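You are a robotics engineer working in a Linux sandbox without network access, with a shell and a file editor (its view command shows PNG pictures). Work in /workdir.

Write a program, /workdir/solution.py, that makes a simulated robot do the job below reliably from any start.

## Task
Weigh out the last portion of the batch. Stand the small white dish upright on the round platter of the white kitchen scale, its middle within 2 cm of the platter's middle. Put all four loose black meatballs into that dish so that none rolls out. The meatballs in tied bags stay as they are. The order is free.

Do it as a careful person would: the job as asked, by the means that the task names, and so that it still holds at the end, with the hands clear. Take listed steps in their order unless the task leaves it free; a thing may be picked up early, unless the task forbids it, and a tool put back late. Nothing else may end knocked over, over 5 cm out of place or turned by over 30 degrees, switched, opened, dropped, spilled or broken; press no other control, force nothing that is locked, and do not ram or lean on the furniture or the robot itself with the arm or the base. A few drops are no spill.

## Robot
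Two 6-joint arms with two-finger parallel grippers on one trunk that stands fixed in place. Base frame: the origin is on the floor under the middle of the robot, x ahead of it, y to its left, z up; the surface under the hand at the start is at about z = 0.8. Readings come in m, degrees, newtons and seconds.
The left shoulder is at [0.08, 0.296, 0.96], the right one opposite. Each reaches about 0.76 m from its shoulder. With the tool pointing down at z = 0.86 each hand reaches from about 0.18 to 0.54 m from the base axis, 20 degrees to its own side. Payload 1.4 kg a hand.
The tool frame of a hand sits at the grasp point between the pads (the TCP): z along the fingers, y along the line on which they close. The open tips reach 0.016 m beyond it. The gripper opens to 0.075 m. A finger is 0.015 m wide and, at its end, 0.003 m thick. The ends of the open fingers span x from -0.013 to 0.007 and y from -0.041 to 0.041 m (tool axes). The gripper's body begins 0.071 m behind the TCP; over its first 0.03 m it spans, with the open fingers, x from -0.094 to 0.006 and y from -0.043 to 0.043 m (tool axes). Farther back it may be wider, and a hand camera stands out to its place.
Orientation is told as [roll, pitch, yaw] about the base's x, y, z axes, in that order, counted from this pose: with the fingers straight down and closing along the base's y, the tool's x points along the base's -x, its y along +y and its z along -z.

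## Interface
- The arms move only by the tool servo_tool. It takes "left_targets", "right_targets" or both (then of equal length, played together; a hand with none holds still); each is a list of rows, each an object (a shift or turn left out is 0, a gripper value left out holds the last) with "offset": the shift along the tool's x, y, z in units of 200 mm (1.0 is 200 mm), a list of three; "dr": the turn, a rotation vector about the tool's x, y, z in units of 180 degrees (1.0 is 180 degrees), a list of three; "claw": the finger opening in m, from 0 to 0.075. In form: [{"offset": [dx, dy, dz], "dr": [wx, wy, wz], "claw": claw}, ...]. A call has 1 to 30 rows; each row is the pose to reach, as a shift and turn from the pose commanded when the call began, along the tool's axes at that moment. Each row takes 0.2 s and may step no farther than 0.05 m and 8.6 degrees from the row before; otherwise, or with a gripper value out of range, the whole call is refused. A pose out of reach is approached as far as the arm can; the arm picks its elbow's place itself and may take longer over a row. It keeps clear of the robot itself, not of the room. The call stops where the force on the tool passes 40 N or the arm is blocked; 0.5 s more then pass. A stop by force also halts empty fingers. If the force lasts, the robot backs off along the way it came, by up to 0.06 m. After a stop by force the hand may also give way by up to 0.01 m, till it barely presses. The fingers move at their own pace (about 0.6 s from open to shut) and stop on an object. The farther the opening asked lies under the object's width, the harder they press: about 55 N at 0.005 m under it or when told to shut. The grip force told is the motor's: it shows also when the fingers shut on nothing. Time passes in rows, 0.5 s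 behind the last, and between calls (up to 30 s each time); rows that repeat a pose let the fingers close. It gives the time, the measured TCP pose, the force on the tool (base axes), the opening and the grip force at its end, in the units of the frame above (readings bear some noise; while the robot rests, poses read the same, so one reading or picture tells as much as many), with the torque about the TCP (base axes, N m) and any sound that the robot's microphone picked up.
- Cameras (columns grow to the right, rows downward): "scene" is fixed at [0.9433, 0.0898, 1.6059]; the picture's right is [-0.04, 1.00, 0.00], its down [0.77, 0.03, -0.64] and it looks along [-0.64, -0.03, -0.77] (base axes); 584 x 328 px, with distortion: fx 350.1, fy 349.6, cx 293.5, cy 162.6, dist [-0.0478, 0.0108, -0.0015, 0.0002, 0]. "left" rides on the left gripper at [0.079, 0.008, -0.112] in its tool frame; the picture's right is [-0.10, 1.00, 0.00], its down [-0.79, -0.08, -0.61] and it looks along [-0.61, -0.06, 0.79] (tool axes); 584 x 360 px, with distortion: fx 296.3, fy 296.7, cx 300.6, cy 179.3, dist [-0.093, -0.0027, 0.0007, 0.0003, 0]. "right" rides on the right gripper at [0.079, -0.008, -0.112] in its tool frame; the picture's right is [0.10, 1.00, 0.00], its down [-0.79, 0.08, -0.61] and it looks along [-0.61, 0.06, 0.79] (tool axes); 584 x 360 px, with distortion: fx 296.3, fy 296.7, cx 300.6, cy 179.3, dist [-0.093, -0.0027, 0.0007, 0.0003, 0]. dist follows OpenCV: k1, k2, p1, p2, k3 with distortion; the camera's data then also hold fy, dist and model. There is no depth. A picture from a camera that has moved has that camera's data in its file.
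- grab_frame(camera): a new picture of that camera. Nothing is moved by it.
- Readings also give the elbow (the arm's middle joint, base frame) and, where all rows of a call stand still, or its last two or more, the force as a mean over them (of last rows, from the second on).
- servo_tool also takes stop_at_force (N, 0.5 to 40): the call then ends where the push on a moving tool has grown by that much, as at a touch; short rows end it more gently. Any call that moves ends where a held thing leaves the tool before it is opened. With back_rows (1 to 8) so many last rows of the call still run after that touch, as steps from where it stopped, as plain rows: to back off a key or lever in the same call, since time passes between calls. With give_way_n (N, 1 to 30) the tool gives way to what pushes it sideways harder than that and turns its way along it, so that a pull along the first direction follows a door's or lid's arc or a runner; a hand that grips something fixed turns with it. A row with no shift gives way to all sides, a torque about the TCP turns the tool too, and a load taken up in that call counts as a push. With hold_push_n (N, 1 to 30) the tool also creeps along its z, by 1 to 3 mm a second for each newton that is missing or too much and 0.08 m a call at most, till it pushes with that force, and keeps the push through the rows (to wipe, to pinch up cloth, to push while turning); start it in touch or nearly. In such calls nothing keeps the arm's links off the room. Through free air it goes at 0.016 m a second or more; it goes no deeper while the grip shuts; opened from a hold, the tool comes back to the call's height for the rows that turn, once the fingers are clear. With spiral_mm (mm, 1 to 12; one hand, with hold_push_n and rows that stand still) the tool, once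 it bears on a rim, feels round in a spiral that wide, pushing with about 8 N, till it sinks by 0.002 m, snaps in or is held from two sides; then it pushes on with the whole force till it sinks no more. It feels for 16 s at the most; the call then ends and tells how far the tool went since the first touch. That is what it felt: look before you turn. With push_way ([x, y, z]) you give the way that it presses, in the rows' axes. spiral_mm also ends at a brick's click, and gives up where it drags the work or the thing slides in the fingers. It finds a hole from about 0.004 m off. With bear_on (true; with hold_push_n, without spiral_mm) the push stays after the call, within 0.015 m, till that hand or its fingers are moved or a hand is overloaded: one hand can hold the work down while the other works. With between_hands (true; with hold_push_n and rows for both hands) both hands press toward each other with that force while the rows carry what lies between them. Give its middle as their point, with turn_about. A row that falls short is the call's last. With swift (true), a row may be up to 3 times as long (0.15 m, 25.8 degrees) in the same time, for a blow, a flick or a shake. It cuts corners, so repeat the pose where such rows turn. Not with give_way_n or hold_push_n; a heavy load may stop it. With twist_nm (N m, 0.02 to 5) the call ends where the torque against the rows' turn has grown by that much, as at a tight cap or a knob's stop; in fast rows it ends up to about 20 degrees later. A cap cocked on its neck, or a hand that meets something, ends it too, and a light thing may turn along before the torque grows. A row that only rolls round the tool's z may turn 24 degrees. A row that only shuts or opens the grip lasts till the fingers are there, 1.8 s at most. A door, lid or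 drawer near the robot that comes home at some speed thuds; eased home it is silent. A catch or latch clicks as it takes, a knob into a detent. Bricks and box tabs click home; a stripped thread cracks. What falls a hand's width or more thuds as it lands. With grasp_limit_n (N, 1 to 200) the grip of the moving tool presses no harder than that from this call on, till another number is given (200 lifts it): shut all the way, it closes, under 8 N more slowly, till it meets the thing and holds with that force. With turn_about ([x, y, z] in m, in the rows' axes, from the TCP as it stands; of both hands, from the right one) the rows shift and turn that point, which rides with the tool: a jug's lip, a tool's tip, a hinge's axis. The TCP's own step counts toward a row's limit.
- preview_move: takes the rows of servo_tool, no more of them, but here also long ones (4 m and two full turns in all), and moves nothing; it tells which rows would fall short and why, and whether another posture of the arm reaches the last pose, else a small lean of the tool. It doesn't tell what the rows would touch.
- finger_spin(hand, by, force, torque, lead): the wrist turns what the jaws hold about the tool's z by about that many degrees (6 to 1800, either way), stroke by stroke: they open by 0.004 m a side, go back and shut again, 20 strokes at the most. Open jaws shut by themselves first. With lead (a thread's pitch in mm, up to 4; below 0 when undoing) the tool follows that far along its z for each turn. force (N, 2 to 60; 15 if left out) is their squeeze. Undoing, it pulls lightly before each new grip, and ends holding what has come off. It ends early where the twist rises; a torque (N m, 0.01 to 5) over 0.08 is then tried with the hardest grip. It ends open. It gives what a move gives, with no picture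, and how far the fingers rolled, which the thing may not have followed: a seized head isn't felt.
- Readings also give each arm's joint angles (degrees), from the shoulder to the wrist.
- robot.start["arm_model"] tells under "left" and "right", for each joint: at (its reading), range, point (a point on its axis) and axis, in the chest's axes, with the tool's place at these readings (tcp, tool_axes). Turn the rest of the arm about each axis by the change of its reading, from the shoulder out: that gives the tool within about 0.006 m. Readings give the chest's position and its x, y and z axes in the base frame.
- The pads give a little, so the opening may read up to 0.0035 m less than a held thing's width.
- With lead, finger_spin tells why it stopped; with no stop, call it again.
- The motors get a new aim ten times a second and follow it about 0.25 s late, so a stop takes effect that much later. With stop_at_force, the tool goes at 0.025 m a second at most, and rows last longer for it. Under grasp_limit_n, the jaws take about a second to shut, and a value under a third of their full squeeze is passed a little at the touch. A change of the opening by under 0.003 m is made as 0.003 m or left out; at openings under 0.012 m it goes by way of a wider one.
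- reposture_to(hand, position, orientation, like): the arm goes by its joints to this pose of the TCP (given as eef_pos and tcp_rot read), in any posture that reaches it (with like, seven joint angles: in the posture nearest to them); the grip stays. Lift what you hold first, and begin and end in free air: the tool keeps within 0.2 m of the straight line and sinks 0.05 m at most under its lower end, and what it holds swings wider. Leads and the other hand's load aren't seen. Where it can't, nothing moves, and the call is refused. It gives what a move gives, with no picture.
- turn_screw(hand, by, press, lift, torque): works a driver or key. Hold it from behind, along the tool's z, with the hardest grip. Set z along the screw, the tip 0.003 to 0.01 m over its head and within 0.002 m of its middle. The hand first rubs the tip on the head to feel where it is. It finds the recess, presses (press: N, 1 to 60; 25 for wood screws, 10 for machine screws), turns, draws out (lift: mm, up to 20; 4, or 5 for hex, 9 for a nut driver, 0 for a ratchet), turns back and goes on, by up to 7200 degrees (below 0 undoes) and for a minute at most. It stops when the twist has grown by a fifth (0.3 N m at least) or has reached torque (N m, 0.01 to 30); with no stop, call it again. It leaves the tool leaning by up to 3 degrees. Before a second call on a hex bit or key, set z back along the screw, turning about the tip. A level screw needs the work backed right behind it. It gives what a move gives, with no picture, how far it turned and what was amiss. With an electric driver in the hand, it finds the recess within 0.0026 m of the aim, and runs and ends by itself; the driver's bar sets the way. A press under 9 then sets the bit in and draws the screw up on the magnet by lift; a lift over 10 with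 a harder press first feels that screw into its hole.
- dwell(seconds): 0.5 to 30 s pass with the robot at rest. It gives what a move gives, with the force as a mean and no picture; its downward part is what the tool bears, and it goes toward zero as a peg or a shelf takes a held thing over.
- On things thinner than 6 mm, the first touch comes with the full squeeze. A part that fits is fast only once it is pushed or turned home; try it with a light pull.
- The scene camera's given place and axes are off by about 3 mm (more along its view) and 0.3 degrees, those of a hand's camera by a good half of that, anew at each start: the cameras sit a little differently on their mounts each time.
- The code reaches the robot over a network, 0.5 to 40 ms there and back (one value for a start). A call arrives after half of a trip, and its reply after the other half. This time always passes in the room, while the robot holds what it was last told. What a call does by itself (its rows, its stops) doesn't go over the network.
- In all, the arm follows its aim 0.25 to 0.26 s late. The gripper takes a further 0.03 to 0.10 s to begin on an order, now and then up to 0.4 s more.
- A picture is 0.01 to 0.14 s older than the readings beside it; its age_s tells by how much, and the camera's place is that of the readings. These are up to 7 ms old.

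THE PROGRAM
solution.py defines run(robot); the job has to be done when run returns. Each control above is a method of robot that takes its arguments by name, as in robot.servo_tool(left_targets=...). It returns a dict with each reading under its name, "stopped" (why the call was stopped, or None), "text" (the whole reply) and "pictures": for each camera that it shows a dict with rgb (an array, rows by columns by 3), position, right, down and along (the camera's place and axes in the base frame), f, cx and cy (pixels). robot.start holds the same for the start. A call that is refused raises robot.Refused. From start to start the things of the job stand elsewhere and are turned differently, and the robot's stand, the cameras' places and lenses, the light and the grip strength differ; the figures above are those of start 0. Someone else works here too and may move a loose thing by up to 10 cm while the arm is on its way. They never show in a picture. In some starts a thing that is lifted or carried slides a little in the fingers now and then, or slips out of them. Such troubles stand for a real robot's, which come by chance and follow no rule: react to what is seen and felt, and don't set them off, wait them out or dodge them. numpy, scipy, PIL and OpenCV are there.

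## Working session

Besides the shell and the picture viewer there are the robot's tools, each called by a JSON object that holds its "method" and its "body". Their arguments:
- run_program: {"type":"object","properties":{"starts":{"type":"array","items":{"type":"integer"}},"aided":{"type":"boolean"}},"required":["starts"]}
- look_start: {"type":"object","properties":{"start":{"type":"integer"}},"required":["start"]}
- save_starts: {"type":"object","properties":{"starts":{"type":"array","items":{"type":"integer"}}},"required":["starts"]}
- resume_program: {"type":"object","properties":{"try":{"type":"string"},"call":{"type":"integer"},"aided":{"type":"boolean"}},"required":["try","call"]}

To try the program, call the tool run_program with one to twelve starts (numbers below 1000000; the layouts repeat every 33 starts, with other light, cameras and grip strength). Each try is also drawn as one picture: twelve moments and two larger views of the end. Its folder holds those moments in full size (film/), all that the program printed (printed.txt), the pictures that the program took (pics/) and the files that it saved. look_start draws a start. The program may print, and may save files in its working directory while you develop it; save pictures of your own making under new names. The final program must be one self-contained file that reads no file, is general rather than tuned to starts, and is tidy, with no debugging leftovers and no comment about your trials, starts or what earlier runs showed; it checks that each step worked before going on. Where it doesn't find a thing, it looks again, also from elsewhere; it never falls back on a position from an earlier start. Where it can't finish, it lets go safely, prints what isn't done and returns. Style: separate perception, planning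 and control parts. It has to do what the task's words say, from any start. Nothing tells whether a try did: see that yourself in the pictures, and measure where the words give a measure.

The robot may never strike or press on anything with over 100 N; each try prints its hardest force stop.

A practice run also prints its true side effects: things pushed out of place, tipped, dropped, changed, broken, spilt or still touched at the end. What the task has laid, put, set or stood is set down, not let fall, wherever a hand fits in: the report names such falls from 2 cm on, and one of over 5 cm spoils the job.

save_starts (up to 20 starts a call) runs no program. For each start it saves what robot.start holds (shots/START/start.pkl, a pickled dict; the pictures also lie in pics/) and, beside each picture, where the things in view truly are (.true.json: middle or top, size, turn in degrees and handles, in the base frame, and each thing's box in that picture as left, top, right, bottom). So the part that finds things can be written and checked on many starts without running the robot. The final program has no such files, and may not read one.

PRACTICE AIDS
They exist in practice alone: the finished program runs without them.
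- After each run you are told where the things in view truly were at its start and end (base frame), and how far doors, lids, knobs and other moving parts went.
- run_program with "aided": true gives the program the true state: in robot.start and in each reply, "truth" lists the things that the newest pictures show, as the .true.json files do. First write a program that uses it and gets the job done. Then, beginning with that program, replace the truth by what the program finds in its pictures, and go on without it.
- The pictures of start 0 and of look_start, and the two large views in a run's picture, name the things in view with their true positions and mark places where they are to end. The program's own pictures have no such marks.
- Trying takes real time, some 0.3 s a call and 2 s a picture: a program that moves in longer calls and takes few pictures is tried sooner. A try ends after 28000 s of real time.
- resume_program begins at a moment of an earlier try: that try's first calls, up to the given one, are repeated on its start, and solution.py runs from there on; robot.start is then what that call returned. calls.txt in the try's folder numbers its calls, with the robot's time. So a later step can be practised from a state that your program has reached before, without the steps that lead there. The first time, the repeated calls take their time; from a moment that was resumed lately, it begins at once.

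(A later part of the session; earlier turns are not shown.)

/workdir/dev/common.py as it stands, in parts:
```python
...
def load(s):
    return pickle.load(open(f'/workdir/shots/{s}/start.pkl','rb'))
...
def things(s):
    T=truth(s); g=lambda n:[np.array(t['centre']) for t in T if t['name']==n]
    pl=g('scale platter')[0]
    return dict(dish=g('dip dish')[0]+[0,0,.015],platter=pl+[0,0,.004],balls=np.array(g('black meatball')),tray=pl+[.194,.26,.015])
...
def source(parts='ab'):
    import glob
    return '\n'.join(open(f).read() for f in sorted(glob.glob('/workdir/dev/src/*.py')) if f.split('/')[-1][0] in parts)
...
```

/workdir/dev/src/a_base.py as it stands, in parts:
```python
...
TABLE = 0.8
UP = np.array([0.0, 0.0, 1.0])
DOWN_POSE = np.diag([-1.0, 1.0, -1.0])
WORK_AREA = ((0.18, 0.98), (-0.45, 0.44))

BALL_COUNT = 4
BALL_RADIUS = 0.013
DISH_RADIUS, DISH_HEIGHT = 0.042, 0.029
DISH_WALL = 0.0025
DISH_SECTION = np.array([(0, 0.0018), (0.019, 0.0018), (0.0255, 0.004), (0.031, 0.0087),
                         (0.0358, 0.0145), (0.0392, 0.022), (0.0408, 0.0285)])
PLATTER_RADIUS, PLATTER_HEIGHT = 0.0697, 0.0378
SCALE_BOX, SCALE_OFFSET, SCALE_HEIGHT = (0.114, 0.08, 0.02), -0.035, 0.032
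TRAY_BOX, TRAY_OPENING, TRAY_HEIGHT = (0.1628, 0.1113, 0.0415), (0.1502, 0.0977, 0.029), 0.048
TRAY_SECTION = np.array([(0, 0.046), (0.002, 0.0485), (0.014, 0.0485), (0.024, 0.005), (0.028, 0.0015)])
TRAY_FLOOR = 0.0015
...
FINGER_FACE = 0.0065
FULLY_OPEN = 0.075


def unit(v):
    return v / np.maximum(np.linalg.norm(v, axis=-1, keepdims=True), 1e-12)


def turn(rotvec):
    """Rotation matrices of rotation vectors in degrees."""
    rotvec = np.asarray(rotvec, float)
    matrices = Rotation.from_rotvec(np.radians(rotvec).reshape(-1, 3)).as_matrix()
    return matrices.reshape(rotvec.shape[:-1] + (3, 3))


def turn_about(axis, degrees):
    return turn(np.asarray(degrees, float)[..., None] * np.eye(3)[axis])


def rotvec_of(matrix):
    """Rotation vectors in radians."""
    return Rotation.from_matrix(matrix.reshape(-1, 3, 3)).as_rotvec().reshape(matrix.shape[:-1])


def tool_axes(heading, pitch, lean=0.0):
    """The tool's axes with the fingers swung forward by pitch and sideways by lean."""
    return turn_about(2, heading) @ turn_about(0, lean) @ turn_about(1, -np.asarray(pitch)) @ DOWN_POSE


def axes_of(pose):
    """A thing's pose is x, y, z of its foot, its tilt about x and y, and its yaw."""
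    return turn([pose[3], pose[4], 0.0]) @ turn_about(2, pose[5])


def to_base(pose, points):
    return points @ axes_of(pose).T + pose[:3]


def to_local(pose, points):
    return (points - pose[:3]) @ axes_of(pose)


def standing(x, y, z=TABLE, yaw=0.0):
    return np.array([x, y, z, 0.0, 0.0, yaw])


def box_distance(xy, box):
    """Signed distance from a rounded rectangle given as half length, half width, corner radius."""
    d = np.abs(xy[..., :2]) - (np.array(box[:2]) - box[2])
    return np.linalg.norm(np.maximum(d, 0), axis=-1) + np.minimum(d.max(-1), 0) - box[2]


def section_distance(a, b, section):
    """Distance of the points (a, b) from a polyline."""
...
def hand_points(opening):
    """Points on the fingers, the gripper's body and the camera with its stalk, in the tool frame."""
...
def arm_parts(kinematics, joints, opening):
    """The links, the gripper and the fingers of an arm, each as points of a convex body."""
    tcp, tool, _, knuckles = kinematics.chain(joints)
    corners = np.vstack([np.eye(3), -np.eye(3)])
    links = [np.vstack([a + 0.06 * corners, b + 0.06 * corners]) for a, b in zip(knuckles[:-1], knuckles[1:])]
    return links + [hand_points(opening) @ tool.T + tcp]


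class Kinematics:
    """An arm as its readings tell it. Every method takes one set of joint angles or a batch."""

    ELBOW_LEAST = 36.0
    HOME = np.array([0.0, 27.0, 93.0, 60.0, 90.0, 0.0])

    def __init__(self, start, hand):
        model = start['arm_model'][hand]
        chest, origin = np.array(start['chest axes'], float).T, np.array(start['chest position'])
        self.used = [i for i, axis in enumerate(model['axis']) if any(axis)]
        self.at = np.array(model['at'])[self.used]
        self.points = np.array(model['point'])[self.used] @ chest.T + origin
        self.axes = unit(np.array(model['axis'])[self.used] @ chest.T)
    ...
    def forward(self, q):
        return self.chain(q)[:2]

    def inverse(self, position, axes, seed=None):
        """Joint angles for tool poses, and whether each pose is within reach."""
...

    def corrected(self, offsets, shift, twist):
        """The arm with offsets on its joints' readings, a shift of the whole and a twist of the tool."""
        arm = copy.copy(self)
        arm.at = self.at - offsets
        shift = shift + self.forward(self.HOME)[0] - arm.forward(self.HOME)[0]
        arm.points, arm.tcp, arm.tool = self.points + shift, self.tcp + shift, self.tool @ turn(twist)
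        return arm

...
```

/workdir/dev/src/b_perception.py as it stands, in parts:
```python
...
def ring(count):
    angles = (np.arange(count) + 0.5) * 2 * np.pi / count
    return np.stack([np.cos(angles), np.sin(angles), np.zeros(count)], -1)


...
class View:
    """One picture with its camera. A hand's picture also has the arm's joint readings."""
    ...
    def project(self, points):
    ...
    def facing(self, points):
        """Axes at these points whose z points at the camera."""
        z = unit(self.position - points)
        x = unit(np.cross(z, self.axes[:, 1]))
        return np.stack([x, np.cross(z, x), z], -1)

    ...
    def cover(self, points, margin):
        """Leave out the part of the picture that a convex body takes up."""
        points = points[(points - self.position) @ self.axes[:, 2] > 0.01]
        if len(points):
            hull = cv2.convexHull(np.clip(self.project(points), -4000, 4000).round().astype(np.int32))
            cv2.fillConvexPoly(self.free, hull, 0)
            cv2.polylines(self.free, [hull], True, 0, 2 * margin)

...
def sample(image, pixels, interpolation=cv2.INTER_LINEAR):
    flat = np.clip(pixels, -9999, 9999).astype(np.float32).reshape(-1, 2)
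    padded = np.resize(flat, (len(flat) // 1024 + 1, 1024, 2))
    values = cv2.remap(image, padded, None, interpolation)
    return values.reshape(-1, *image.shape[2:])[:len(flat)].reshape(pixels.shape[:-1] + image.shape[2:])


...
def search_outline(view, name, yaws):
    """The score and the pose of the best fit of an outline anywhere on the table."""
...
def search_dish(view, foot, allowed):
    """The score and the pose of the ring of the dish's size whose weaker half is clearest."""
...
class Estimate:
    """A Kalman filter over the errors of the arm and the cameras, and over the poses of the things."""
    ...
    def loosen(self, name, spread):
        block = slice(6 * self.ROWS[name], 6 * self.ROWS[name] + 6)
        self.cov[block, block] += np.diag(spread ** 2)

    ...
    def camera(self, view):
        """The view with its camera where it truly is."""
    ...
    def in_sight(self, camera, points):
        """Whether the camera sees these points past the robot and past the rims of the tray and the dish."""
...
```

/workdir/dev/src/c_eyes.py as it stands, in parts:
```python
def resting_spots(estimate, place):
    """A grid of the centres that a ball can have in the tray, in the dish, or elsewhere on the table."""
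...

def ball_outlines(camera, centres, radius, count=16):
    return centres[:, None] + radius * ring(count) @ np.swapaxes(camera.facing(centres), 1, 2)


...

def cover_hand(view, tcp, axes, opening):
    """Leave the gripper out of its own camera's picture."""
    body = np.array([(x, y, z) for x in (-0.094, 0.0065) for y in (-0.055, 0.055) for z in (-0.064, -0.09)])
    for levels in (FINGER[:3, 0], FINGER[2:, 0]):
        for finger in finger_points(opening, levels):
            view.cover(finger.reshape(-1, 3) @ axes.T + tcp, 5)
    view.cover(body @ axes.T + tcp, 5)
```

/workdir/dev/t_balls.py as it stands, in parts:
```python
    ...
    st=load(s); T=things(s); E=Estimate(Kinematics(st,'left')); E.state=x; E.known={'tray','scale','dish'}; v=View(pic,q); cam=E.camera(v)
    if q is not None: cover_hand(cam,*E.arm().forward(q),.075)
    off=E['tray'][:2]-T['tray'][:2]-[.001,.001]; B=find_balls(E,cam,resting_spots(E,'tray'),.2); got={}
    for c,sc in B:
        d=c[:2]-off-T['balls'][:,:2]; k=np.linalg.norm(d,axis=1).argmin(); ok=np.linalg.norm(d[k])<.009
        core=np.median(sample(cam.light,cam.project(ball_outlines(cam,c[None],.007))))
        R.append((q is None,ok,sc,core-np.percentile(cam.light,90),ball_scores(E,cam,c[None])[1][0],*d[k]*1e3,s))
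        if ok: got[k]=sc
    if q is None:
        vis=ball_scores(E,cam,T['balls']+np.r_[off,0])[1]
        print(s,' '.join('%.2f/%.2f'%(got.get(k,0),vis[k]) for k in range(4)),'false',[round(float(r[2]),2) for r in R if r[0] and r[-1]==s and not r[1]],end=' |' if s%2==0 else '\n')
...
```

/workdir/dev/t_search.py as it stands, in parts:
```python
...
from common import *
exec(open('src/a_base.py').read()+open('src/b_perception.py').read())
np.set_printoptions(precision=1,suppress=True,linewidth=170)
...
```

View /workdir/view/a.png

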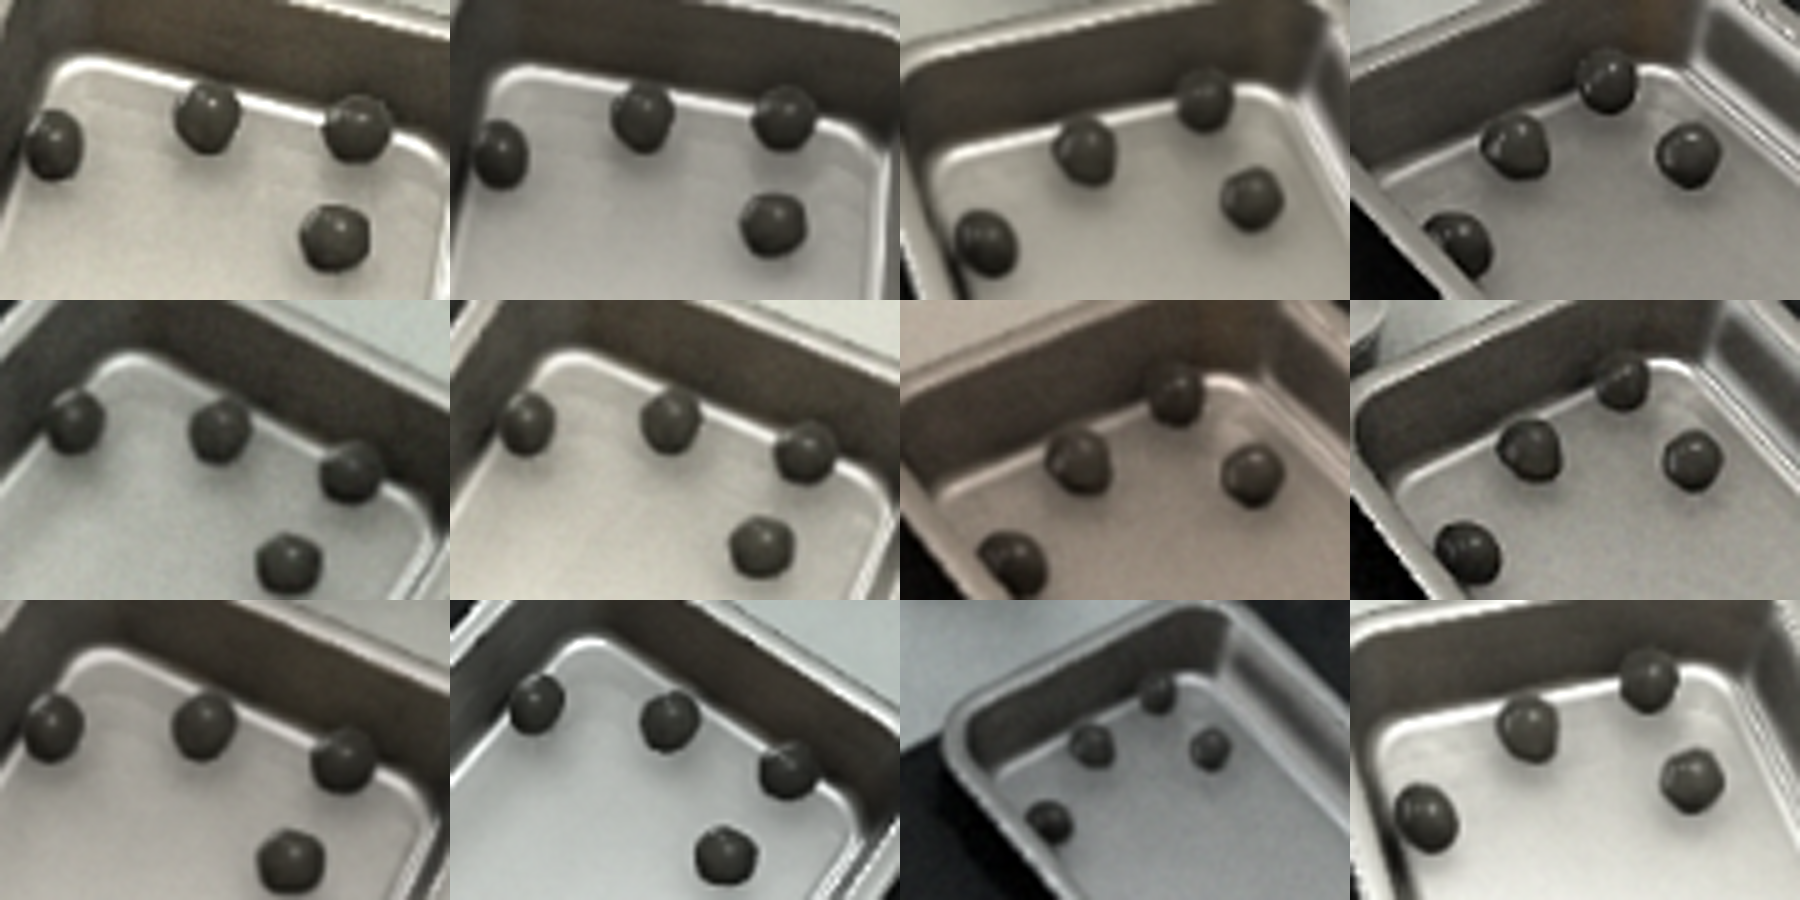

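```bash
cd /workdir/dev; python3 - <<'E'
s=open('src/c_eyes.py').read()
a=s.index('def ball_outlines'); b=s.index('def cover_hand')
s=s[:a]+'''def ball_outlines(camera, centres, radius, count=20):
    return centres[:, None] + radius * ring(count) @ np.swapaxes(camera.facing(centres), 1, 2)


def share_in_sight(estimate, camera, centres):
    return estimate.in_sight(camera, ball_outlines(camera, centres, BALL_RADIUS)).mean(1)


def ball_scores(estimate, camera, spots):
    """How much of a sharp outline of a ball's size each spot has, less what is light within it."""
    outlines = ball_outlines(camera, spots, BALL_RADIUS)
    visible = estimate.in_sight(camera, outlines)
    centres = camera.project(spots)[:, None]
    spokes = camera.project(outlines) - centres
    ways, gradient, votes = unit(spokes), camera.gradient(1.0), 0
    for share in np.linspace(0.8, 1.2, 7):
        slopes = sample(gradient, centres + share * spokes)
        outward = (slopes * ways).sum(-1) - np.abs(slopes[..., 0] * ways[..., 1] - slopes[..., 1] * ways[..., 0])
        votes = np.maximum(votes, np.tanh(outward / 0.07) * (1 - 5 * (share - 1) ** 2))
    core = np.median(sample(camera.light, centres + 0.4 * spokes), axis=1, keepdims=True)
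    light = np.clip((sample(camera.light, centres + 0.7 * spokes) - core - 0.25) / 0.3, 0, 1)
    return ((votes - 1.5 * light) * visible).sum(1) / np.maximum(visible.sum(1), 14)


def find_balls(estimate, camera, spots, least):
    """The centres of the balls at these spots that score at least that much, the clearest first."""
    spots = spots[estimate.in_sight(camera, spots)]
    cores = np.median(sample(camera.light, camera.project(ball_outlines(camera, spots, 0.5 * BALL_RADIUS, 8))), axis=1)
    spots = spots[cores < np.percentile(camera.light, 90) - 0.65]
    scores, found = ball_scores(estimate, camera, spots), []
    while scores.max(initial=0) > least:
        distances = np.linalg.norm(spots - spots[scores.argmax()], axis=1)
        weights = np.maximum(scores - 0.85 * scores.max(), 0) * (distances < 0.006)
        found.append((weights @ spots / weights.sum(), scores.max()))
        scores = scores * (distances > 1.5 * BALL_RADIUS)
    return found


'''+s[b:]
open('src/c_eyes.py','w').write(s)
s=open('t_balls.py').read()
s=s.replace("ball_scores(E,cam,c[None])[1][0]","share_in_sight(E,cam,c[None])[0]").replace("ball_scores(E,cam,T['balls']+np.r_[off,0])[1]","share_in_sight(E,cam,T['balls']+np.r_[off,0])").replace("'tray'),.2)","'tray'),.12)")
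s=s.replace("    if q is None:\n","    if q is not None:\n        vis=share_in_sight(E,cam,T['balls']+np.r_[off,0]); H+=[(vis[k],got.get(k,0)) for k in range(4)]\n    if q is None and len(sys.argv)>1:\n").replace("R=[];","R=[];H=[];")
s+='''H=np.array(H)
for lo,hi in((.3,.5),(.5,.7),(.7,.9),(.9,1.1)): print(lo,hi,np.sort(H[(H[:,0]>=lo)&(H[:,0]<hi),1])[:14])
'''
open('t_balls.py','w').write(s)
E
python3 t_balls.py
```

```text
scene 1 132 score [0.53 0.58 0.89 1.   1.  ] dark [-1.35 -1.28 -1.14 -0.99 -0.81] err [-0.03  0.57] [1.27 0.99]
scene 0 33 score [0.12 0.13 0.21 0.4  0.45] dark [-1.04 -1.01 -0.76 -0.55 -0.51] err [  6.71 -11.37] [13.55  7.55]
hand 1 152 score [0.12 0.49 0.84 0.95 0.97] dark [-1.56 -1.3  -1.05 -0.79 -0.62] err [1.88 0.25] [1.72 0.73]
hand 0 123 score [0.12 0.13 0.18 0.37 0.45] dark [-1.52 -1.24 -0.74 -0.63 -0.47] err [28.46  2.15] [67.42 16.25]
0.3 0.5 [0.   0.   0.   0.   0.   0.   0.   0.3  0.31 0.36 0.37 0.45 0.52 0.52]
0.5 0.7 [0.42 0.52 0.65 0.66 0.67 0.68 0.71 0.72 0.73 0.74 0.74 0.76 0.77 0.77]
0.7 0.9 [0.53 0.56 0.57 0.81 0.83 0.83 0.84 0.85 0.86 0.86 0.86 0.87 0.88 0.9 ]
0.9 1.1 [0.53 0.53 0.56 0.58 0.59 0.6  0.6  0.6  0.6  0.6  0.61 0.63 0.63 0.69]
```

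```bash
cd /workdir/dev; cat >> src/c_eyes.py <<'E'


class Eyes:
    """Takes pictures and keeps the estimate up to date with them."""

    FITS = 0.45
    CLEAR_BALL = 0.48

    def __init__(self, robot, arm, other_arm):
        self.robot, self.arm, self.other_arm = robot, arm, other_arm
        self.estimate = Estimate(arm.kinematics)

    def take(self, camera):
        """A new picture in which the robot itself is covered."""
        picture = self.robot.grab_frame(camera=camera)['pictures'][camera]
        if camera == 'scene':
            view = View(picture)
            self.estimate.loosen('scene', Estimate.DRIFT['scene'])
            for part in (arm_parts(self.estimate.arm(), self.arm.joints, self.arm.opening)
                         + arm_parts(self.other_arm.kinematics, self.other_arm.joints, FULLY_OPEN)):
                self.estimate.camera(view).cover(part, 3)
            return view
        view = View(picture, self.arm.joints)
        self.estimate.loosen('arm', Estimate.DRIFT['arm'])
        if self.arm.opening > FULLY_OPEN - 0.0005:
            fitted, fits = self.estimate.fitted(view, ['fingers'])
            if fits.get('fingers', 0) > 0.7:
                self.estimate = fitted
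        cover_hand(self.estimate.camera(view), *self.estimate.arm().forward(view.joints), self.arm.opening)
        return view

    def track(self, view):
        """Correct the estimate by the things that fit the picture; give those and the ones that don't fit."""
        names, missed = sorted(self.estimate.known), set()
        while names:
            fitted, fits = self.estimate.fitted(view, names)
            worst = min(fits, key=fits.get, default=None)
            if worst is None or fits[worst] >= self.FITS:
                self.estimate = fitted
                return set(fits), missed
            names.remove(worst)
            missed.add(worst)
        return set(), missed

    def search(self, view, name):
        """Look for a thing all over the table, and forget it if it isn't found."""
        camera = self.estimate.camera(view)
        self.estimate.known.discard(name)
        if name != 'dish':
            score, pose = search_outline(camera, name, range(-180, 180, 4) if name == 'scale' else range(-90, 90, 3))
        elif 'scale' in self.estimate.known:
            def from_scale(grid):
                return box_distance(to_local(self.estimate['scale'], grid) - [SCALE_OFFSET, 0, 0], SCALE_BOX)
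            score, pose = max(search_dish(camera, TABLE, lambda grid: from_scale(grid) > 0.02),
                              search_dish(camera, TABLE + PLATTER_HEIGHT, lambda grid: from_scale(grid) < 0),
                              key=lambda pair: pair[0])
        else:
            return
        if score > {'scale': 0.45, 'tray': 0.33, 'dish': 0.65}[name]:
            self.estimate.place(name, pose)

    def look(self, camera, search=False):
        """Take a picture and learn from it. With search, things that are unknown or have moved are sought."""
        view = self.take(camera)
        before = copy.deepcopy(self.estimate)
        seen, missed = self.track(view)
        wanted = [name for name in ('scale', 'tray', 'dish')
                  if name not in self.estimate.known or (name in missed and camera == 'scene')]
        if search and wanted:
            self.estimate = before
            for name in wanted:
                self.search(view, name)
            seen, missed = self.track(view)
            self.estimate.known -= missed & set(wanted)
        return Sight(self.estimate.camera(view), seen, missed)

    def balls(self, sight, place):
        least = 0.3 if place == 'dish' else self.CLEAR_BALL
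        return [centre for centre, _ in find_balls(self.estimate, sight.camera, resting_spots(self.estimate, place), least)]


Sight = namedtuple('Sight', 'camera seen missed')

E
cat > src/d_planning.py <<'E'

# ====================================================================== planning

# A pose of the tool at a thing: the TCP's offset from the thing, the tool's axes, the way from there
# to where the approach begins, and the opening that the fingers have room for.
Grip = namedtuple('Grip', 'offset axes retreat opening')


class Setback(Exception):
    """A step can't be done or didn't work."""


class Obstacles:
    """The things that the hand and its load have to keep clear of."""

    def __init__(self, estimate, balls=(), without=()):
        self.poses = {name: estimate[name] for name in estimate.known - {'ball', *without}}
        self.balls = list(balls)

    def distance(self, points):
        """Signed distances of points from the things. A floor counts as a little farther than it is."""
        z = points[..., 2]
        gaps = [z - TABLE + 0.002, np.maximum(SIDE_LIMIT - points[..., 1], z - SIDE_HEIGHT)]
        if 'tray' in self.poses:
            local = to_local(self.poses['tray'], points)
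            inset = -box_distance(local, TRAY_BOX)
            gaps.append(self.from_section(inset, local[..., 2], TRAY_SECTION))
        if 'dish' in self.poses:
            local = to_local(self.poses['dish'], points)
            radius = np.linalg.norm(local[..., :2], axis=-1)
            gaps.append(self.from_section(radius, local[..., 2], DISH_SECTION) - DISH_WALL / 2)
        if 'scale' in self.poses:
            local = to_local(self.poses['scale'], points)
            gaps.append(np.maximum(box_distance(local - [SCALE_OFFSET, 0, 0], SCALE_BOX), local[..., 2] - PLATTER_HEIGHT))
        gaps += [np.linalg.norm(points - ball, axis=-1) - BALL_RADIUS + 0.002 for ball in self.balls]
        return np.min(gaps, 0)

    @staticmethod
    def from_section(across, z, section):
        beneath = z < np.interp(across, *section.T, left=-1, right=-1)
        return section_distance(across, z, section) * np.where(beneath, -1, 1)

    def room(self, tcps, axes, points):
        """The least distance of points in the tool frame from the things, for each tool pose."""
        return self.distance(points @ np.swapaxes(axes, 1, 2) + tcps[:, None]).min(1)


def combinations(*ranges):
    return [values.ravel() for values in np.meshgrid(*ranges, indexing='ij')]


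def angle_between(axes, other):
    return np.degrees(np.linalg.norm(rotvec_of(axes @ other.T), axis=-1))


def ball_points(centre):
    ways = unit(np.array([way for way in np.array(combinations(*[(-1, 0, 1)] * 3)).T if way.any()], float))
    return centre + BALL_RADIUS * ways


def dish_points():
    return np.vstack([(radius + DISH_WALL / 2) * ring(12) + (z - 0.0018) * UP for radius, z in DISH_SECTION[1::2]]
                     + [DISH_RADIUS * ring(12) + DISH_HEIGHT * UP])


class Planner:
    """Plans from the arm's present joint angles, with the arm and the things as they are now estimated."""

    ROOM = 0.007
    ELBOW_LEAST = 36.0

    def __init__(self, kinematics, joints, obstacles):
        self.kinematics, self.joints, self.obstacles = kinematics, joints, obstacles
        self.tcp, self.axes = kinematics.forward(joints)

    def choose(self, thing, offsets, axes, retreats, costs, opening, load=NO_POINTS, least=0.0):
        """The cost and the best of these grips. Each millimetre of room that is lacking costs one."""
        costs = costs + 0.012 * angle_between(axes, self.axes)
        points, best = np.vstack([hand_points(opening), load]), (np.inf, None)
        for batch in np.array_split(np.argsort(costs), len(costs) // 150 + 1):
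            if costs[batch[0]] >= best[0]:
                break
            usable = np.ones(len(batch), bool)
            for share in (0, 1):
                q, reached = self.kinematics.inverse(thing + offsets[batch] + share * retreats[batch], axes[batch])
                usable &= reached & self.kinematics.at_ease(q)
            batch = batch[usable]
            if len(batch):
                room = np.min([self.obstacles.room(thing + offsets[batch] + share * retreats[batch], axes[batch], points)
                               for share in (0, 0.15, 0.35, 0.65)], 0)
                totals = np.where(room > least, costs[batch] + 1000 * np.maximum(self.ROOM - room, 0), np.inf)
                i = batch[totals.argmin()]
                best = min(best, (totals.min(), Grip(offsets[i], axes[i], retreats[i], opening)), key=lambda pair: pair[0])
        return best

    @staticmethod
    def best_of(choices, purpose):
        cost, grip = min(choices, key=lambda pair: pair[0])
        if np.isinf(cost):
            raise Setback(f'no room or reach to {purpose}')
        return grip

    def orientations(self, place, headings, pitches, leans):
        """Axes of the tool at a place, and a cost that grows as they depart from straight down."""
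        heading, pitch, lean = combinations(headings, pitches, leans)
        costs = 0.005 * np.abs(heading) + 0.04 * np.abs(pitch) + 0.08 * np.abs(lean)
        return tool_axes(self.kinematics.heading(place) + heading, pitch, lean), costs

    def lookout(self, place, distance):
        """Joint angles at which the hand's camera has a clear view of a place."""
        axes, costs = self.orientations(place, (-30, 0, 30), range(0, 60, 4), (0,))
        offsets = -axes @ [0.15 * distance, 0, distance]
        grip = self.best_of([self.choose(place, offsets, axes, 0 * offsets, costs, FULLY_OPEN, least=0.02)], 'look')
        return self.joints_at(place + grip.offset, grip.axes)

    def take_ball(self, ball):
        axes, costs = self.orientations(ball, range(-90, 91, 10), range(-15, 51, 3), (-12, -6, 0, 6, 12))
        retreats = -axes[..., 2] * (0.062 / -axes[:, 2, 2])[:, None]
        options = [(BALL_GRIP, 0.044, 0.0), (BALL_GRIP, 0.038, 1.5), (BALL_GRIP + [0.002, 0, 0.001], 0.038, 2.5)]
        return self.best_of([self.choose(ball, -axes @ point, axes, retreats, costs + extra, opening)
                             for point, opening, extra in options], 'take a meatball')

    def serve_ball(self, dish, spots, held, width):
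        """Where and how to let go of a ball that is held at this point of the tool: as low as there is room."""
        for other in self.obstacles.balls:
            apart = np.linalg.norm((spots - other)[:, :2], axis=1)
            on_top = other[2] + np.sqrt(np.maximum((2 * BALL_RADIUS) ** 2 - apart ** 2, 0))
            spots[:, 2] = np.maximum(spots[:, 2], np.where(apart < 2 * BALL_RADIUS, on_top, 0))
        spots = spots[np.linalg.norm((spots - dish)[:, :2], axis=1) < 0.0235]
        lowest = []
        for spot in spots[np.argsort(spots[:, 2])]:
            if len(lowest) < 4 and all(np.linalg.norm(spot - other) > 0.007 for other in lowest):
                lowest.append(spot)
        axes, costs = self.orientations(dish, range(-75, 76, 15), range(0, 51, 5), (-15, 0, 15))
        which, drop, way = combinations(range(len(lowest)), (0.004, 0.008, 0.012, 0.016), range(len(axes)))
        centres = np.array(lowest)[which] + drop[:, None] * UP
        retreats = 0.045 * unit(UP - 1.5 * axes[way, :, 2])
        costs = costs[way] + 500 * drop + 1000 * (np.array(lowest)[which, 2] - lowest[0][2])
        choice = self.choose(dish, centres - dish - axes[way] @ held, axes[way], retreats, costs, width + 0.009, least=-0.002)
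        return self.best_of([choice], 'set the meatball into the dish')

    def take_dish(self, dish, goal):
        """A pinch on the rim, with the fingers along the wall, that also lets the dish be set down at the goal."""
        azimuth, spin = combinations(range(0, 360, 10), (-90, 90))
        around = turn_about(2, azimuth)
        axes = around @ turn_about(1, RIM_SLOPE) @ turn_about(2, spin) @ DOWN_POSE
        offsets = around @ RIM_POINT - axes @ RIM_GRIP
        q, reached = self.kinematics.inverse(goal + offsets + 0.03 * UP, axes)
        reached &= self.kinematics.at_ease(q)
        costs = np.zeros(len(axes))
        for way in (-90, 90):
            costs[spin == way] = 0 if reached[spin == way].any() else np.inf
        tilt = axes_of(np.append(dish[:5], 0))
        axes, offsets = tilt @ axes, offsets @ tilt.T
        costs += 0.02 * np.abs(self.kinematics.inverse(dish[:3] + offsets, axes)[0][:, 5])
        return self.best_of([self.choose(dish[:3], offsets, axes, -0.06 * axes[..., 2], costs, 0.03)], 'take the dish')

    def set_dish(self, goal, dish):
        """The tool's pose that stands the held dish, now at this pose, upright on the goal."""
        level = turn_about(2, np.arange(0, 360, 6)) @ axes_of(dish).T
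        axes, offsets = level @ self.axes, level @ (self.tcp - dish[:3])
        retreats = np.tile([-0.008, 0.004, 0.03], (len(axes), 1))
        choice = self.choose(goal, offsets, axes, retreats, np.zeros(len(axes)), 0.022, least=-0.002)
        return self.best_of([choice], 'set the dish down')

    def joints_at(self, tcp, axes):
        q, reached = self.kinematics.inverse(tcp, axes)
        if not np.all(reached):
            raise Setback('a pose is out of reach')
        return q

    def line(self, tcp, axes):
        """A joint path that takes the tool along a straight line."""
        shares = np.linspace(0, 1, 7)[1:, None]
        turns = turn(shares * np.degrees(rotvec_of(axes @ self.axes.T)))
        return self.joints_at(self.tcp + shares * (tcp - self.tcp), turns @ self.axes)

    def rise(self, height):
        """A joint path straight up, along which the fingers swing outward as far as the reach calls for."""
        sideways = turn_about(2, self.kinematics.heading(self.tcp))[:, 1]
        for swing in range(0, 30, 2):
            try:
                return self.line(self.tcp + height * UP, turn(-swing * sideways) @ self.axes)
            except Setback:
                continue
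        return np.array([self.joints - height / 0.008 * SHOULDER])

    def transit(self, goal, points):
        """A joint path to the goal, arched by the shoulder no more than it takes to clear the things."""
        shares = np.linspace(0, 1, 21)[:, None]
        paths = [self.joints + shares * (goal - self.joints) - arch * np.sin(np.pi * shares) ** 0.6 * SHOULDER
                 for arch in (0, 2, 4, 6, 9, 12, 16, 22)]
        for path in paths:
            room = self.obstacles.room(*self.kinematics.forward(path), points)
            if np.all(room >= np.minimum(0.018, np.interp(shares[:, 0], (0, 1), room[[0, -1]])) - 0.002):
                return path[1:]
        raise Setback('no clear path')

E
cat > src/e_control.py <<'E'

# ======================================================================= control

class Arm:
    """Moves an arm along joint paths. A joint trails its command by its play, so the command leads by that."""

    PLAY = np.array([0.15, 0.8, 0.55, 0.5, 0.22, 0.33])

    def __init__(self, robot, hand):
        self.robot, self.hand = robot, hand
        self.kinematics = Kinematics(robot.start, hand)
        self.read(robot.start)
        self.command = self.joints

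    def read(self, reply):
        self.joints = np.array(reply[f'{self.hand}_joint angles'])[self.kinematics.used]
        self.opening = reply[f'{self.hand}_opening']

    def send(self, rows, **options):
        reply = self.robot.servo_tool(**{f'{self.hand}_targets': rows}, **options)
        self.read(reply)
        return reply

    def play_through(self, commands, step):
        """Command these joint angles one after the other, in rows no longer than step."""
        way = np.vstack([self.command, commands])
        tcps, axes = self.kinematics.forward(way)
        turned = np.degrees(np.linalg.norm(rotvec_of(axes[1:] @ np.swapaxes(axes[:-1], 1, 2)), axis=1))
        lengths = np.maximum(np.linalg.norm(np.diff(tcps, axis=0), axis=1) / step, turned / 5.5)
        marks = np.append(0, np.cumsum(lengths + 1e-6))
        times = np.append(np.linspace(0, marks[-1], int(marks[-1]) + 2)[1:], marks[-1])
        rows = np.stack([np.interp(times, marks, column) for column in way.T], -1)
        for first in range(0, len(rows), 30):
            part = rows[first:first + 30]
            (origin, frame), (tcps, axes) = self.kinematics.forward(self.command), self.kinematics.forward(part)
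            reply = self.send([{'offset': (shift / 0.2).tolist(), 'dr': (twist / np.pi).tolist()}
                               for shift, twist in zip((tcps - origin) @ frame, rotvec_of(frame.T @ axes))])
            self.command = self.joints + np.clip(part[-1] - self.joints, -1.5 * self.PLAY, 1.5 * self.PLAY)
            if reply['stopped'] or np.abs(part[-1] - self.command).max() > 2.5:
                self.command = self.joints + np.clip(part[-1] - self.joints, -self.PLAY, self.PLAY)
                raise Setback(f"the arm stopped short: {reply['stopped']}")

    def follow(self, path, step=0.022):
        commands, lead, last = [], self.command - self.joints, self.joints
        for goal in path:
            lead = np.where(np.abs(goal - last) > 0.03, self.PLAY * np.sign(goal - last), lead)
            commands += [last + 0.25 * (goal - last) + lead, goal + lead]
            last = goal
        self.play_through(commands, step)

    def settle(self, goal, tolerance=0.0012):
        """Creep onto the goal. Gives how far the tool stays from it."""
        for tries_left in (2, 1, 0):
            miss = np.linalg.norm(self.kinematics.forward(goal)[0] - self.kinematics.forward(self.joints)[0])
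            if miss < tolerance or not tries_left:
                return miss
            error, lead = goal - self.joints, self.command - self.joints
            ahead = np.sign(error) * np.maximum(0.85 * self.PLAY, lead * np.sign(error))
            self.play_through([np.where(np.abs(error) > 0.08, goal + ahead, self.command)], 0.01)

    def set_fingers(self, opening, force=None):
        self.send([{'claw': float(opening)}] * 2, **({'grasp_limit_n': force} if force else {}))

E
cat > src/f_job.py <<'E'

# =========================================================================== job

class Job:
    """Looks, does the next step, checks it, and repeats."""

    STEP_LIMIT = 18
    DISH_FORCE, BALL_FORCE = 30, 5
    OFF_CENTRE = 0.012

    def __init__(self, robot):
        self.arm, self.other_arm = Arm(robot, 'left'), Arm(robot, 'right')
        self.eyes = Eyes(robot, self.arm, self.other_arm)
        self.load = NO_POINTS
        self.loose, self.served, self.delivered = [], [], 0

    @property
    def estimate(self):
        return self.eyes.estimate

    def planner(self, balls=None, without=()):
        balls = self.loose + self.served if balls is None else balls
        return Planner(self.estimate.arm(), self.arm.joints, Obstacles(self.estimate, balls, without))

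    def tool(self):
        return self.estimate.arm().forward(self.arm.joints)

    # ---- moves

    def travel(self, goal, without=()):
        points = np.vstack([hand_points(self.arm.opening), self.load])
        self.arm.follow(self.planner(without=without).transit(goal, points), 0.016 if len(self.load) else 0.028)

    def hover(self, thing, grip, without=()):
        self.travel(self.planner().joints_at(thing + grip.offset + grip.retreat, grip.axes), without)

    def slide(self, thing, grip, share):
        """Go along the grip's approach till that share of it is left."""
        path = self.planner().line(thing + grip.offset + share * grip.retreat, grip.axes)
        self.arm.follow(path, 0.008)
        if share == 0 and self.arm.settle(path[-1]) > 0.005:
            raise Setback('something is in the way of the fingers')

    def rise(self, height):
        self.arm.follow(self.planner().rise(height), 0.01)

    def park_other_arm(self):
        kinematics = self.other_arm.kinematics
        planner = Planner(kinematics, self.other_arm.joints, Obstacles(self.estimate))
        lifted = planner.rise(max(PARKING[2] - planner.tcp[2], 0.01))
        self.other_arm.follow([*lifted, planner.joints_at(PARKING, tool_axes(-25, 0))], 0.03)

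    # ---- looking

    def lookouts(self):
        yield np.array([0.36, 0.15, TABLE]), 0.22
        for name, along, distance in (('dish', 0, 0.1), ('tray', -0.09, 0.15)):
            if name in self.estimate.known:
                yield to_base(self.estimate[name], np.array([along, 0, 0.02])), distance
        for x, y in ((0.45, -0.08), (0.3, 0.34), (0.3, 0.0), (0.5, 0.3)):
            yield np.array([x, y, TABLE]), 0.22

    def survey(self):
        """Look from one place after another till the things are found and the balls are accounted for."""
        self.estimate.known.discard('ball')
        loose, served = [], []
        for place, distance in self.lookouts():
            self.travel(self.planner().lookout(place, distance))
            if self.arm.opening < FULLY_OPEN - 0.003:
                self.arm.set_fingers(FULLY_OPEN)
            sights = [self.eyes.look(camera, search=True) for camera in ('scene', 'left')]
            if not self.estimate.known >= {'scale', 'tray', 'dish'}:
                continue
            for sight in sights:
                served = max(served, self.eyes.balls(sight, 'dish')[:BALL_COUNT], key=len)
                for ball in self.eyes.balls(sight, 'tray'):
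                    if all(np.linalg.norm(ball - other) > 1.5 * BALL_RADIUS for other in loose):
                        loose.append(ball)
            self.loose, self.served = loose, served
            if len(loose) + max(len(served), self.delivered if loose else 0) >= BALL_COUNT:
                return
        if not self.estimate.known >= {'scale', 'tray', 'dish'}:
            raise Setback('the scale, the tray or the dish is not to be seen')

    def confirm(self, name, cameras):
        """Look again, and give up the step if the thing is in sight of a camera and isn't where it was."""
        sights = []
        for camera in cameras:
            sights.append(self.eyes.look(camera))
            if name in sights[-1].seen:
                return sights[-1]
            if name in sights[-1].missed:
                raise Setback(f'the {name} is not where it was')

    def platter(self):
        return to_base(self.estimate['scale'], PLATTER_HEIGHT * UP)

    def dish_is_placed(self):
        offset = self.estimate['dish'][:3] - self.platter()
        return np.linalg.norm(offset[:2]) < self.OFF_CENTRE and abs(offset[2]) < 0.01

    # ---- the dish

    def take_dish(self):
        def plan():
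            return self.planner(self.loose, ['dish']).take_dish(self.estimate['dish'], self.platter())

        grip = plan()
        self.arm.set_fingers(grip.opening)
        self.hover(self.estimate['dish'][:3], grip)
        self.confirm('dish', ['left', 'scene'])
        grip = plan()
        self.hover(self.estimate['dish'][:3], grip)
        self.slide(self.estimate['dish'][:3], grip, 0.45)
        self.confirm('dish', ['left'])
        self.slide(self.estimate['dish'][:3], grip, 0)
        self.arm.set_fingers(0, self.DISH_FORCE)
        self.note_dish_in_hand()
        self.rise(0.03)
        self.measure_dish_in_hand()

    def note_dish_in_hand(self):
        tcp, axes = self.tool()
        dish = self.estimate['dish']
        self.dish_in_hand = (dish[:3] - tcp) @ axes, axes.T @ axes_of(dish)[:, 2]
        self.load = (to_base(dish, dish_points()) - tcp) @ axes

    def measure_dish_in_hand(self):
        tcp, axes = self.tool()
        foot, normal = self.dish_in_hand
        tilt = np.cross(UP, axes @ normal)
        tilt = unit(tilt) * np.degrees(np.arcsin(np.linalg.norm(tilt)))
        self.estimate.place('dish', np.array([*(tcp + axes @ foot), *tilt[:2], 0]), Estimate.IN_HAND)
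        if 'dish' not in self.eyes.look('left').seen:
            raise Setback('the dish is not in the fingers')
        self.note_dish_in_hand()

    def set_dish_down(self):
        def plan():
            return self.planner(self.loose, ['dish']).set_dish(self.platter(), self.estimate['dish'])

        self.hover(self.platter(), plan(), ['dish'])
        self.measure_dish_in_hand()
        grip = plan()
        self.slide(self.platter(), grip, 0)
        self.arm.set_fingers(grip.opening)
        self.load = NO_POINTS
        self.estimate.place('dish', standing(*self.platter()))
        self.slide(self.platter(), grip._replace(retreat=-0.05 * grip.axes[:, 2]), 1)

    # ---- the balls

    def take_ball(self):
        ball = self.loose.pop(0)
        self.estimate.place('ball', standing(*ball))
        grip = self.planner().take_ball(ball)
        self.arm.set_fingers(grip.opening)
        self.hover(ball, grip)
        self.confirm('ball', ['left', 'scene'])
        grip = self.planner().take_ball(self.estimate['ball'][:3])
        if abs(grip.opening - self.arm.opening) > 0.003:
            self.arm.set_fingers(grip.opening)
        self.hover(self.estimate['ball'][:3], grip)
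        self.slide(self.estimate['ball'][:3], grip, 0.4)
        self.confirm('ball', ['left'])
        self.slide(self.estimate['ball'][:3], grip, 0)
        self.arm.set_fingers(0, self.BALL_FORCE)
        self.estimate.known.discard('ball')
        self.check_ball_in_hand()
        tcp, axes = self.tool()
        self.ball_in_hand = (self.estimate['ball'][:3] - tcp) @ axes * [1, 0, 1]
        self.load = ball_points(self.ball_in_hand)
        self.rise(0.06)
        self.check_ball_in_hand()

    def check_ball_in_hand(self):
        if not 0.016 < self.arm.opening < 0.033:
            self.load = NO_POINTS
            raise Setback('no meatball is in the fingers')

    def serve_ball(self):
        def plan():
            return self.planner().serve_ball(self.estimate['dish'][:3], resting_spots(self.estimate, 'dish'),
                                             self.ball_in_hand, self.arm.opening)

        grip = plan()
        self.hover(self.estimate['dish'][:3], grip._replace(retreat=-0.075 * grip.axes[:, 2]))
        self.check_ball_in_hand()
        sight = self.confirm('dish', ['left', 'scene'])
        if sight:
            self.served = self.eyes.balls(sight, 'dish')[:BALL_COUNT - 1]
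        grip = plan()
        self.hover(self.estimate['dish'][:3], grip)
        self.slide(self.estimate['dish'][:3], grip, 0)
        self.check_ball_in_hand()
        self.arm.set_fingers(grip.opening)
        self.load = NO_POINTS
        self.delivered += 1
        self.slide(self.estimate['dish'][:3], grip, 1)

    # ---- the whole

    def back_off(self):
        self.load = NO_POINTS
        self.arm.set_fingers(0.036)
        self.rise(max(0.01, TABLE + 0.11 - self.tool()[0][2]))

    def run(self):
        self.park_other_arm()
        for _ in range(self.STEP_LIMIT):
            try:
                self.survey()
                if not self.dish_is_placed():
                    self.take_dish()
                    self.set_dish_down()
                elif self.loose:
                    self.take_ball()
                    self.serve_ball()
                else:
                    break
            except Setback as setback:
                print(f'Setback: {setback}.')
                self.back_off()
        print(f'{len(self.served)} meatballs are in the dish.')


def run(robot):
    Job(robot).run()
E
python3 - <<'E'
s=open('src/a_base.py').read()
s=s.replace("""WORK_AREA = ((0.18, 0.98), (-0.45, 0.44))
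""","""WORK_AREA = ((0.18, 0.98), (-0.45, 0.44))
SIDE_LIMIT, SIDE_HEIGHT = 0.4, 0.94
PARKING = np.array([0.27, -0.4, 1.0])
NO_POINTS = np.zeros((0, 3))
SHOULDER = np.eye(6)[1]
""")
s=s.replace("""FULLY_OPEN = 0.075
""","""FULLY_OPEN = 0.075

# Where a ball's centre and the dish's wall lie in the tool frame when they are held.
BALL_GRIP, RIM_GRIP = np.array([-0.002, 0.0, 0.009]), np.array([-0.003, 0.0, 0.008])
RIM_POINT, RIM_SLOPE = np.array([0.0385, 0.0, 0.021]), 20.0
""")
s=s.replace("    ELBOW_LEAST = 36.0\n","    ELBOW_LEAST = 27.0\n")
s=s.replace("""    def corrected(self""","""    def at_ease(self, q):
        \"\"\"Whether joint angles leave some travel for corrections.\"\"\"
        margin = np.array([3.0, 3.0, 9.0, 3.0, 3.0, 6.0])
        return np.all((q > self.low + margin) & (q < self.high - margin), -1)

    def corrected(self""")
s=s.replace("TRAY_SECTION = np.array([(0, 0.046), (0.002, 0.0485), (0.014, 0.0485), (0.024, 0.005), (0.028, 0.0015)])","TRAY_SECTION = np.array([(0, 0.046), (0.002, 0.0485), (0.014, 0.0485), (0.024, 0.005), (0.028, 0.0)])")
open('src/a_base.py','w').write(s)
s=open('src/d_planning.py').read()
s=s.replace("    ELBOW_LEAST = 36.0\n","")
open('src/d_planning.py','w').write(s)
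E
cat > t_plan.py <<'E'
import sys,time
from common import *
exec(source('abcd'))
np.set_printoptions(precision=1,suppress=True,linewidth=190)
def desc(P,thing,g,ob=None):
    q=P.joints_at(thing+g.offset,g.axes); z=g.axes[:,2]; room=min(P.obstacles.room((thing+g.offset+k*g.retreat)[None],g.axes[None],hand_points(g.opening))[0] for k in (0,.1,.2,.4,.6))
    return 'q %s tilt %.0f lean %.0f open %.0f room %.1f'%(q,np.degrees(np.arccos(-z[2])),np.degrees(np.arcsin(g.axes[2,1])),g.opening*1e3,room*1e3)
for s in map(int,sys.argv[1:]):
    st=load(s); T=things(s); K=Kinematics(st,'left'); E=Estimate(K)
    E.place('scale',standing(*T['platter'][:2])); E.place('tray',standing(*(T['tray'][:2]+.001),yaw=-2.6)); E.place('dish',standing(*T['dish'][:2]))
    B=list(T['balls']); t=time.time(); pl=T['platter']
    q=Planner(K,K.HOME,Obstacles(E,B)).lookout(np.array([.36,.15,.8]),.22); print(s,'look',K.forward(q)[0]*1e3,q,'dish',T['dish']*1e3,pl*1e3)
    P=Planner(K,q,Obstacles(E,B,['dish'])); g=P.take_dish(E['dish'],pl); print('  dish',desc(P,E['dish'][:3],g),'%.1f'%(time.time()-t)); t=time.time()
    P=Planner(K,P.joints_at(E['dish'][:3]+g.offset,g.axes),P.obstacles); g=P.set_dish(pl,E['dish']); print('  set ',desc(P,pl,g),'%.1f'%(time.time()-t))
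    E.place('dish',standing(*pl))
    for k in range(4):
        t=time.time(); P=Planner(K,q,Obstacles(E,B[:k]+B[k+1:]))
        try: g=P.take_ball(B[k]); print('  b%d  '%k,desc(P,B[k],g),(-g.offset@g.axes)*1e3,'%.1f'%(time.time()-t))
        except Setback as e: print('  b%d'%k,e)
    for inn in ([],[pl+[0,0,.015]],[pl+[.015*np.cos(a),.015*np.sin(a),.016] for a in (0,2.1,4.2)]):
        t=time.time(); P=Planner(K,q,Obstacles(E,inn)); g=P.serve_ball(pl,resting_spots(E,'dish'),BALL_GRIP,.025); print('  put ',desc(P,pl,g),(g.offset+g.axes@BALL_GRIP)*1e3,'%.1f'%(time.time()-t))
E
python3 t_plan.py 4 0 8 25
```

```text
4 look [ 361.8  149.2 1022.3] [26.5 18.  73.1 80.9 90.  -0. ] dish [370. 173. 830.] [465. -80. 838.]
  dish q [ 39.4  28.4 107.2  44.1 110.   -0.7] tilt 20 lean 20 open 30 room 9.5 0.1
  set  q [ 53.7  58.3  46.3  62.1 105.1 -42.1] tilt 20 lean 20 open 22 room 9.1 0.0
  b0   q [15.2 62.3 45.  63.8 88.5 -9.6] tilt 9 lean 0 open 44 room 7.8 [-2. -0.  9.] 0.2
  b1   q [ 14.9  62.7  46.2  57.4  63.1 -61.6] tilt 30 lean 0 open 44 room 5.7 [-2. -0.  9.] 2.3
  b2   q [ 8.  60.1 49.4 64.6 91.   9.5] tilt 6 lean 0 open 44 room 5.6 [-2.  0.  9.] 1.0
  b3   q [ 7.9 64.1 41.6 59.5 87.4 -9.8] tilt 15 lean 0 open 44 room 8.0 [-2.  0.  9.] 0.2
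  put  q [ 45.2  55.2  51.   47.7 105.4  28.5] tilt 30 lean 0 open 34 room 7.3 [12.  -2.  22.5] 0.7
  put  q [40.7 49.2 61.7 35.9 91.8 31. ] tilt 33 lean -15 open 34 room 5.8 [22.  -8.  34.3] 1.5
  put  q [ 40.6  39.   87.4   5.   76.6 -11.5] tilt 50 lean 0 open 34 room 6.0 [ 12.  -20.   36.3] 0.4
0 look [ 361.8  149.2 1022.3] [26.5 18.  73.2 80.9 90.  -0. ] dish [359. 149. 830.] [515. -80. 838.]
  dish q [  9.8  28.8 106.7  44.6  70.   -0.2] tilt 20 lean -20 open 30 room 9.5 0.1
  set  q [31.4 61.4 40.7 60.8 79.4 59. ] tilt 20 lean -20 open 22 room 9.1 0.0
  b0   q [13.6 66.5 37.6 57.9 90.  -0. ] tilt 18 lean 0 open 44 room 6.7 [-2. -0.  9.] 0.3
  b1   q [ 14.5  65.5  42.6  46.6  67.3 -50.3] tilt 33 lean 6 open 44 room 2.5 [-2.  0.  9.] 2.4
  b2   q [ 7.6 64.2 41.6 59.1 90.  -0. ] tilt 15 lean 0 open 44 room 4.5 [-2. -0.  9.] 1.8
  b3   q [ 6.5 63.7 44.7 45.  85.1 -9.6] tilt 27 lean 0 open 44 room 6.9 [-2.  0.  9.] 0.4
  put  q [ 43.5  56.8  52.   36.3 110.9  27. ] tilt 40 lean 0 open 34 room 6.8 [12.  -2.  22.5] 0.8
  put  q [ 34.9  52.3  55.4  42.4  70.8 -29.8] tilt 35 lean 0 open 34 room 3.5 [-8.  22.  34.3] 1.8
  put  q [ 38.5  56.   50.2  35.   79.5 -12.7] tilt 40 lean 0 open 34 room 7.6 [ 12.  -20.   40.3] 0.5
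8 look [ 361.8  149.2 1022.3] [26.5 17.9 73.1 80.9 90.  -0. ] dish [360. 141. 830.] [565. -80. 838.]Traceback (most recent call last):
  File "/workdir/dev/t_plan.py", line 13, in <module>
    P=Planner(K,q,Obstacles(E,B,['dish'])); g=P.take_dish(E['dish'],pl); print('  dish',desc(P,E['dish'][:3],g),'%.1f'%(time.time()-t)); t=time.time()
                                              ~~~~~~~~~~~^^^^^^^^^^^^^^
  File "<string>", line 853, in take_dish
  File "<string>", line 797, in best_of
Setback: no room or reach to take the dish
```

```bash
cd /workdir/dev; cat > /tmp/a.py <<'E'
import sys,time; sys.path.insert(0,'/workdir/dev')
from common import *
exec(source('abcd'))
np.set_printoptions(precision=1,suppress=True,linewidth=190)
import collections
print(collections.Counter(tuple(things(s)['platter'][:2].round(3).tolist()) for s in range(33)))
print({s:tuple(things(s)['platter'][:2].round(3).tolist()) for s in range(33) if things(s)['platter'][0]>.55})
K=Kinematics(load(8),'left'); K.low[2]=15; pl=things(8)['platter']
for slope in (20,24,28,32):
  for up in (0,.03):
    az,spin=combinations(range(0,360,10),(-90,90)); A=turn_about(2,az); axes=A@turn_about(1,slope)@turn_about(2,spin)@DOWN_POSE
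    off=A@RIM_POINT-axes@RIM_GRIP; q,ok=K.inverse(pl+off+up*UP,axes); e=np.where(ok,q[:,2],0); i=e.argmax(); print(slope,up,az[i],spin[i],q[i],ok[i])
E
python3 /tmp/a.py
```

```text
Counter({(0.465, -0.08): 16, (0.515, -0.08): 8, (0.465, -0.03): 5, (0.515, -0.03): 2, (0.565, -0.08): 2})
{8: (0.565, -0.08), 25: (0.565, -0.08)}
20 0 160 -90 [ 35.8  60.4  42.9  57.5  95.3 104.9] True
20 0.03 160 -90 [ 35.8  61.6  33.6  65.4  95.3 104.9] True
24 0 160 -90 [ 36.1  54.7  55.1  47.1  96.5 104.8] True
24 0.03 160 -90 [ 36.1  54.2  49.2  53.5  96.5 104.8] True
28 0 160 -90 [ 36.5  50.5  64.4  38.   97.7 104.6] True
28 0.03 160 -90 [ 36.5  49.3  59.8  43.9  97.7 104.6] True
32 0 130 90 [  38.2   47.3   72.3   28.9   83.8 -100.1] True
32 0.03 130 90 [  38.2   45.5   68.4   34.6   83.8 -100.1] True
```

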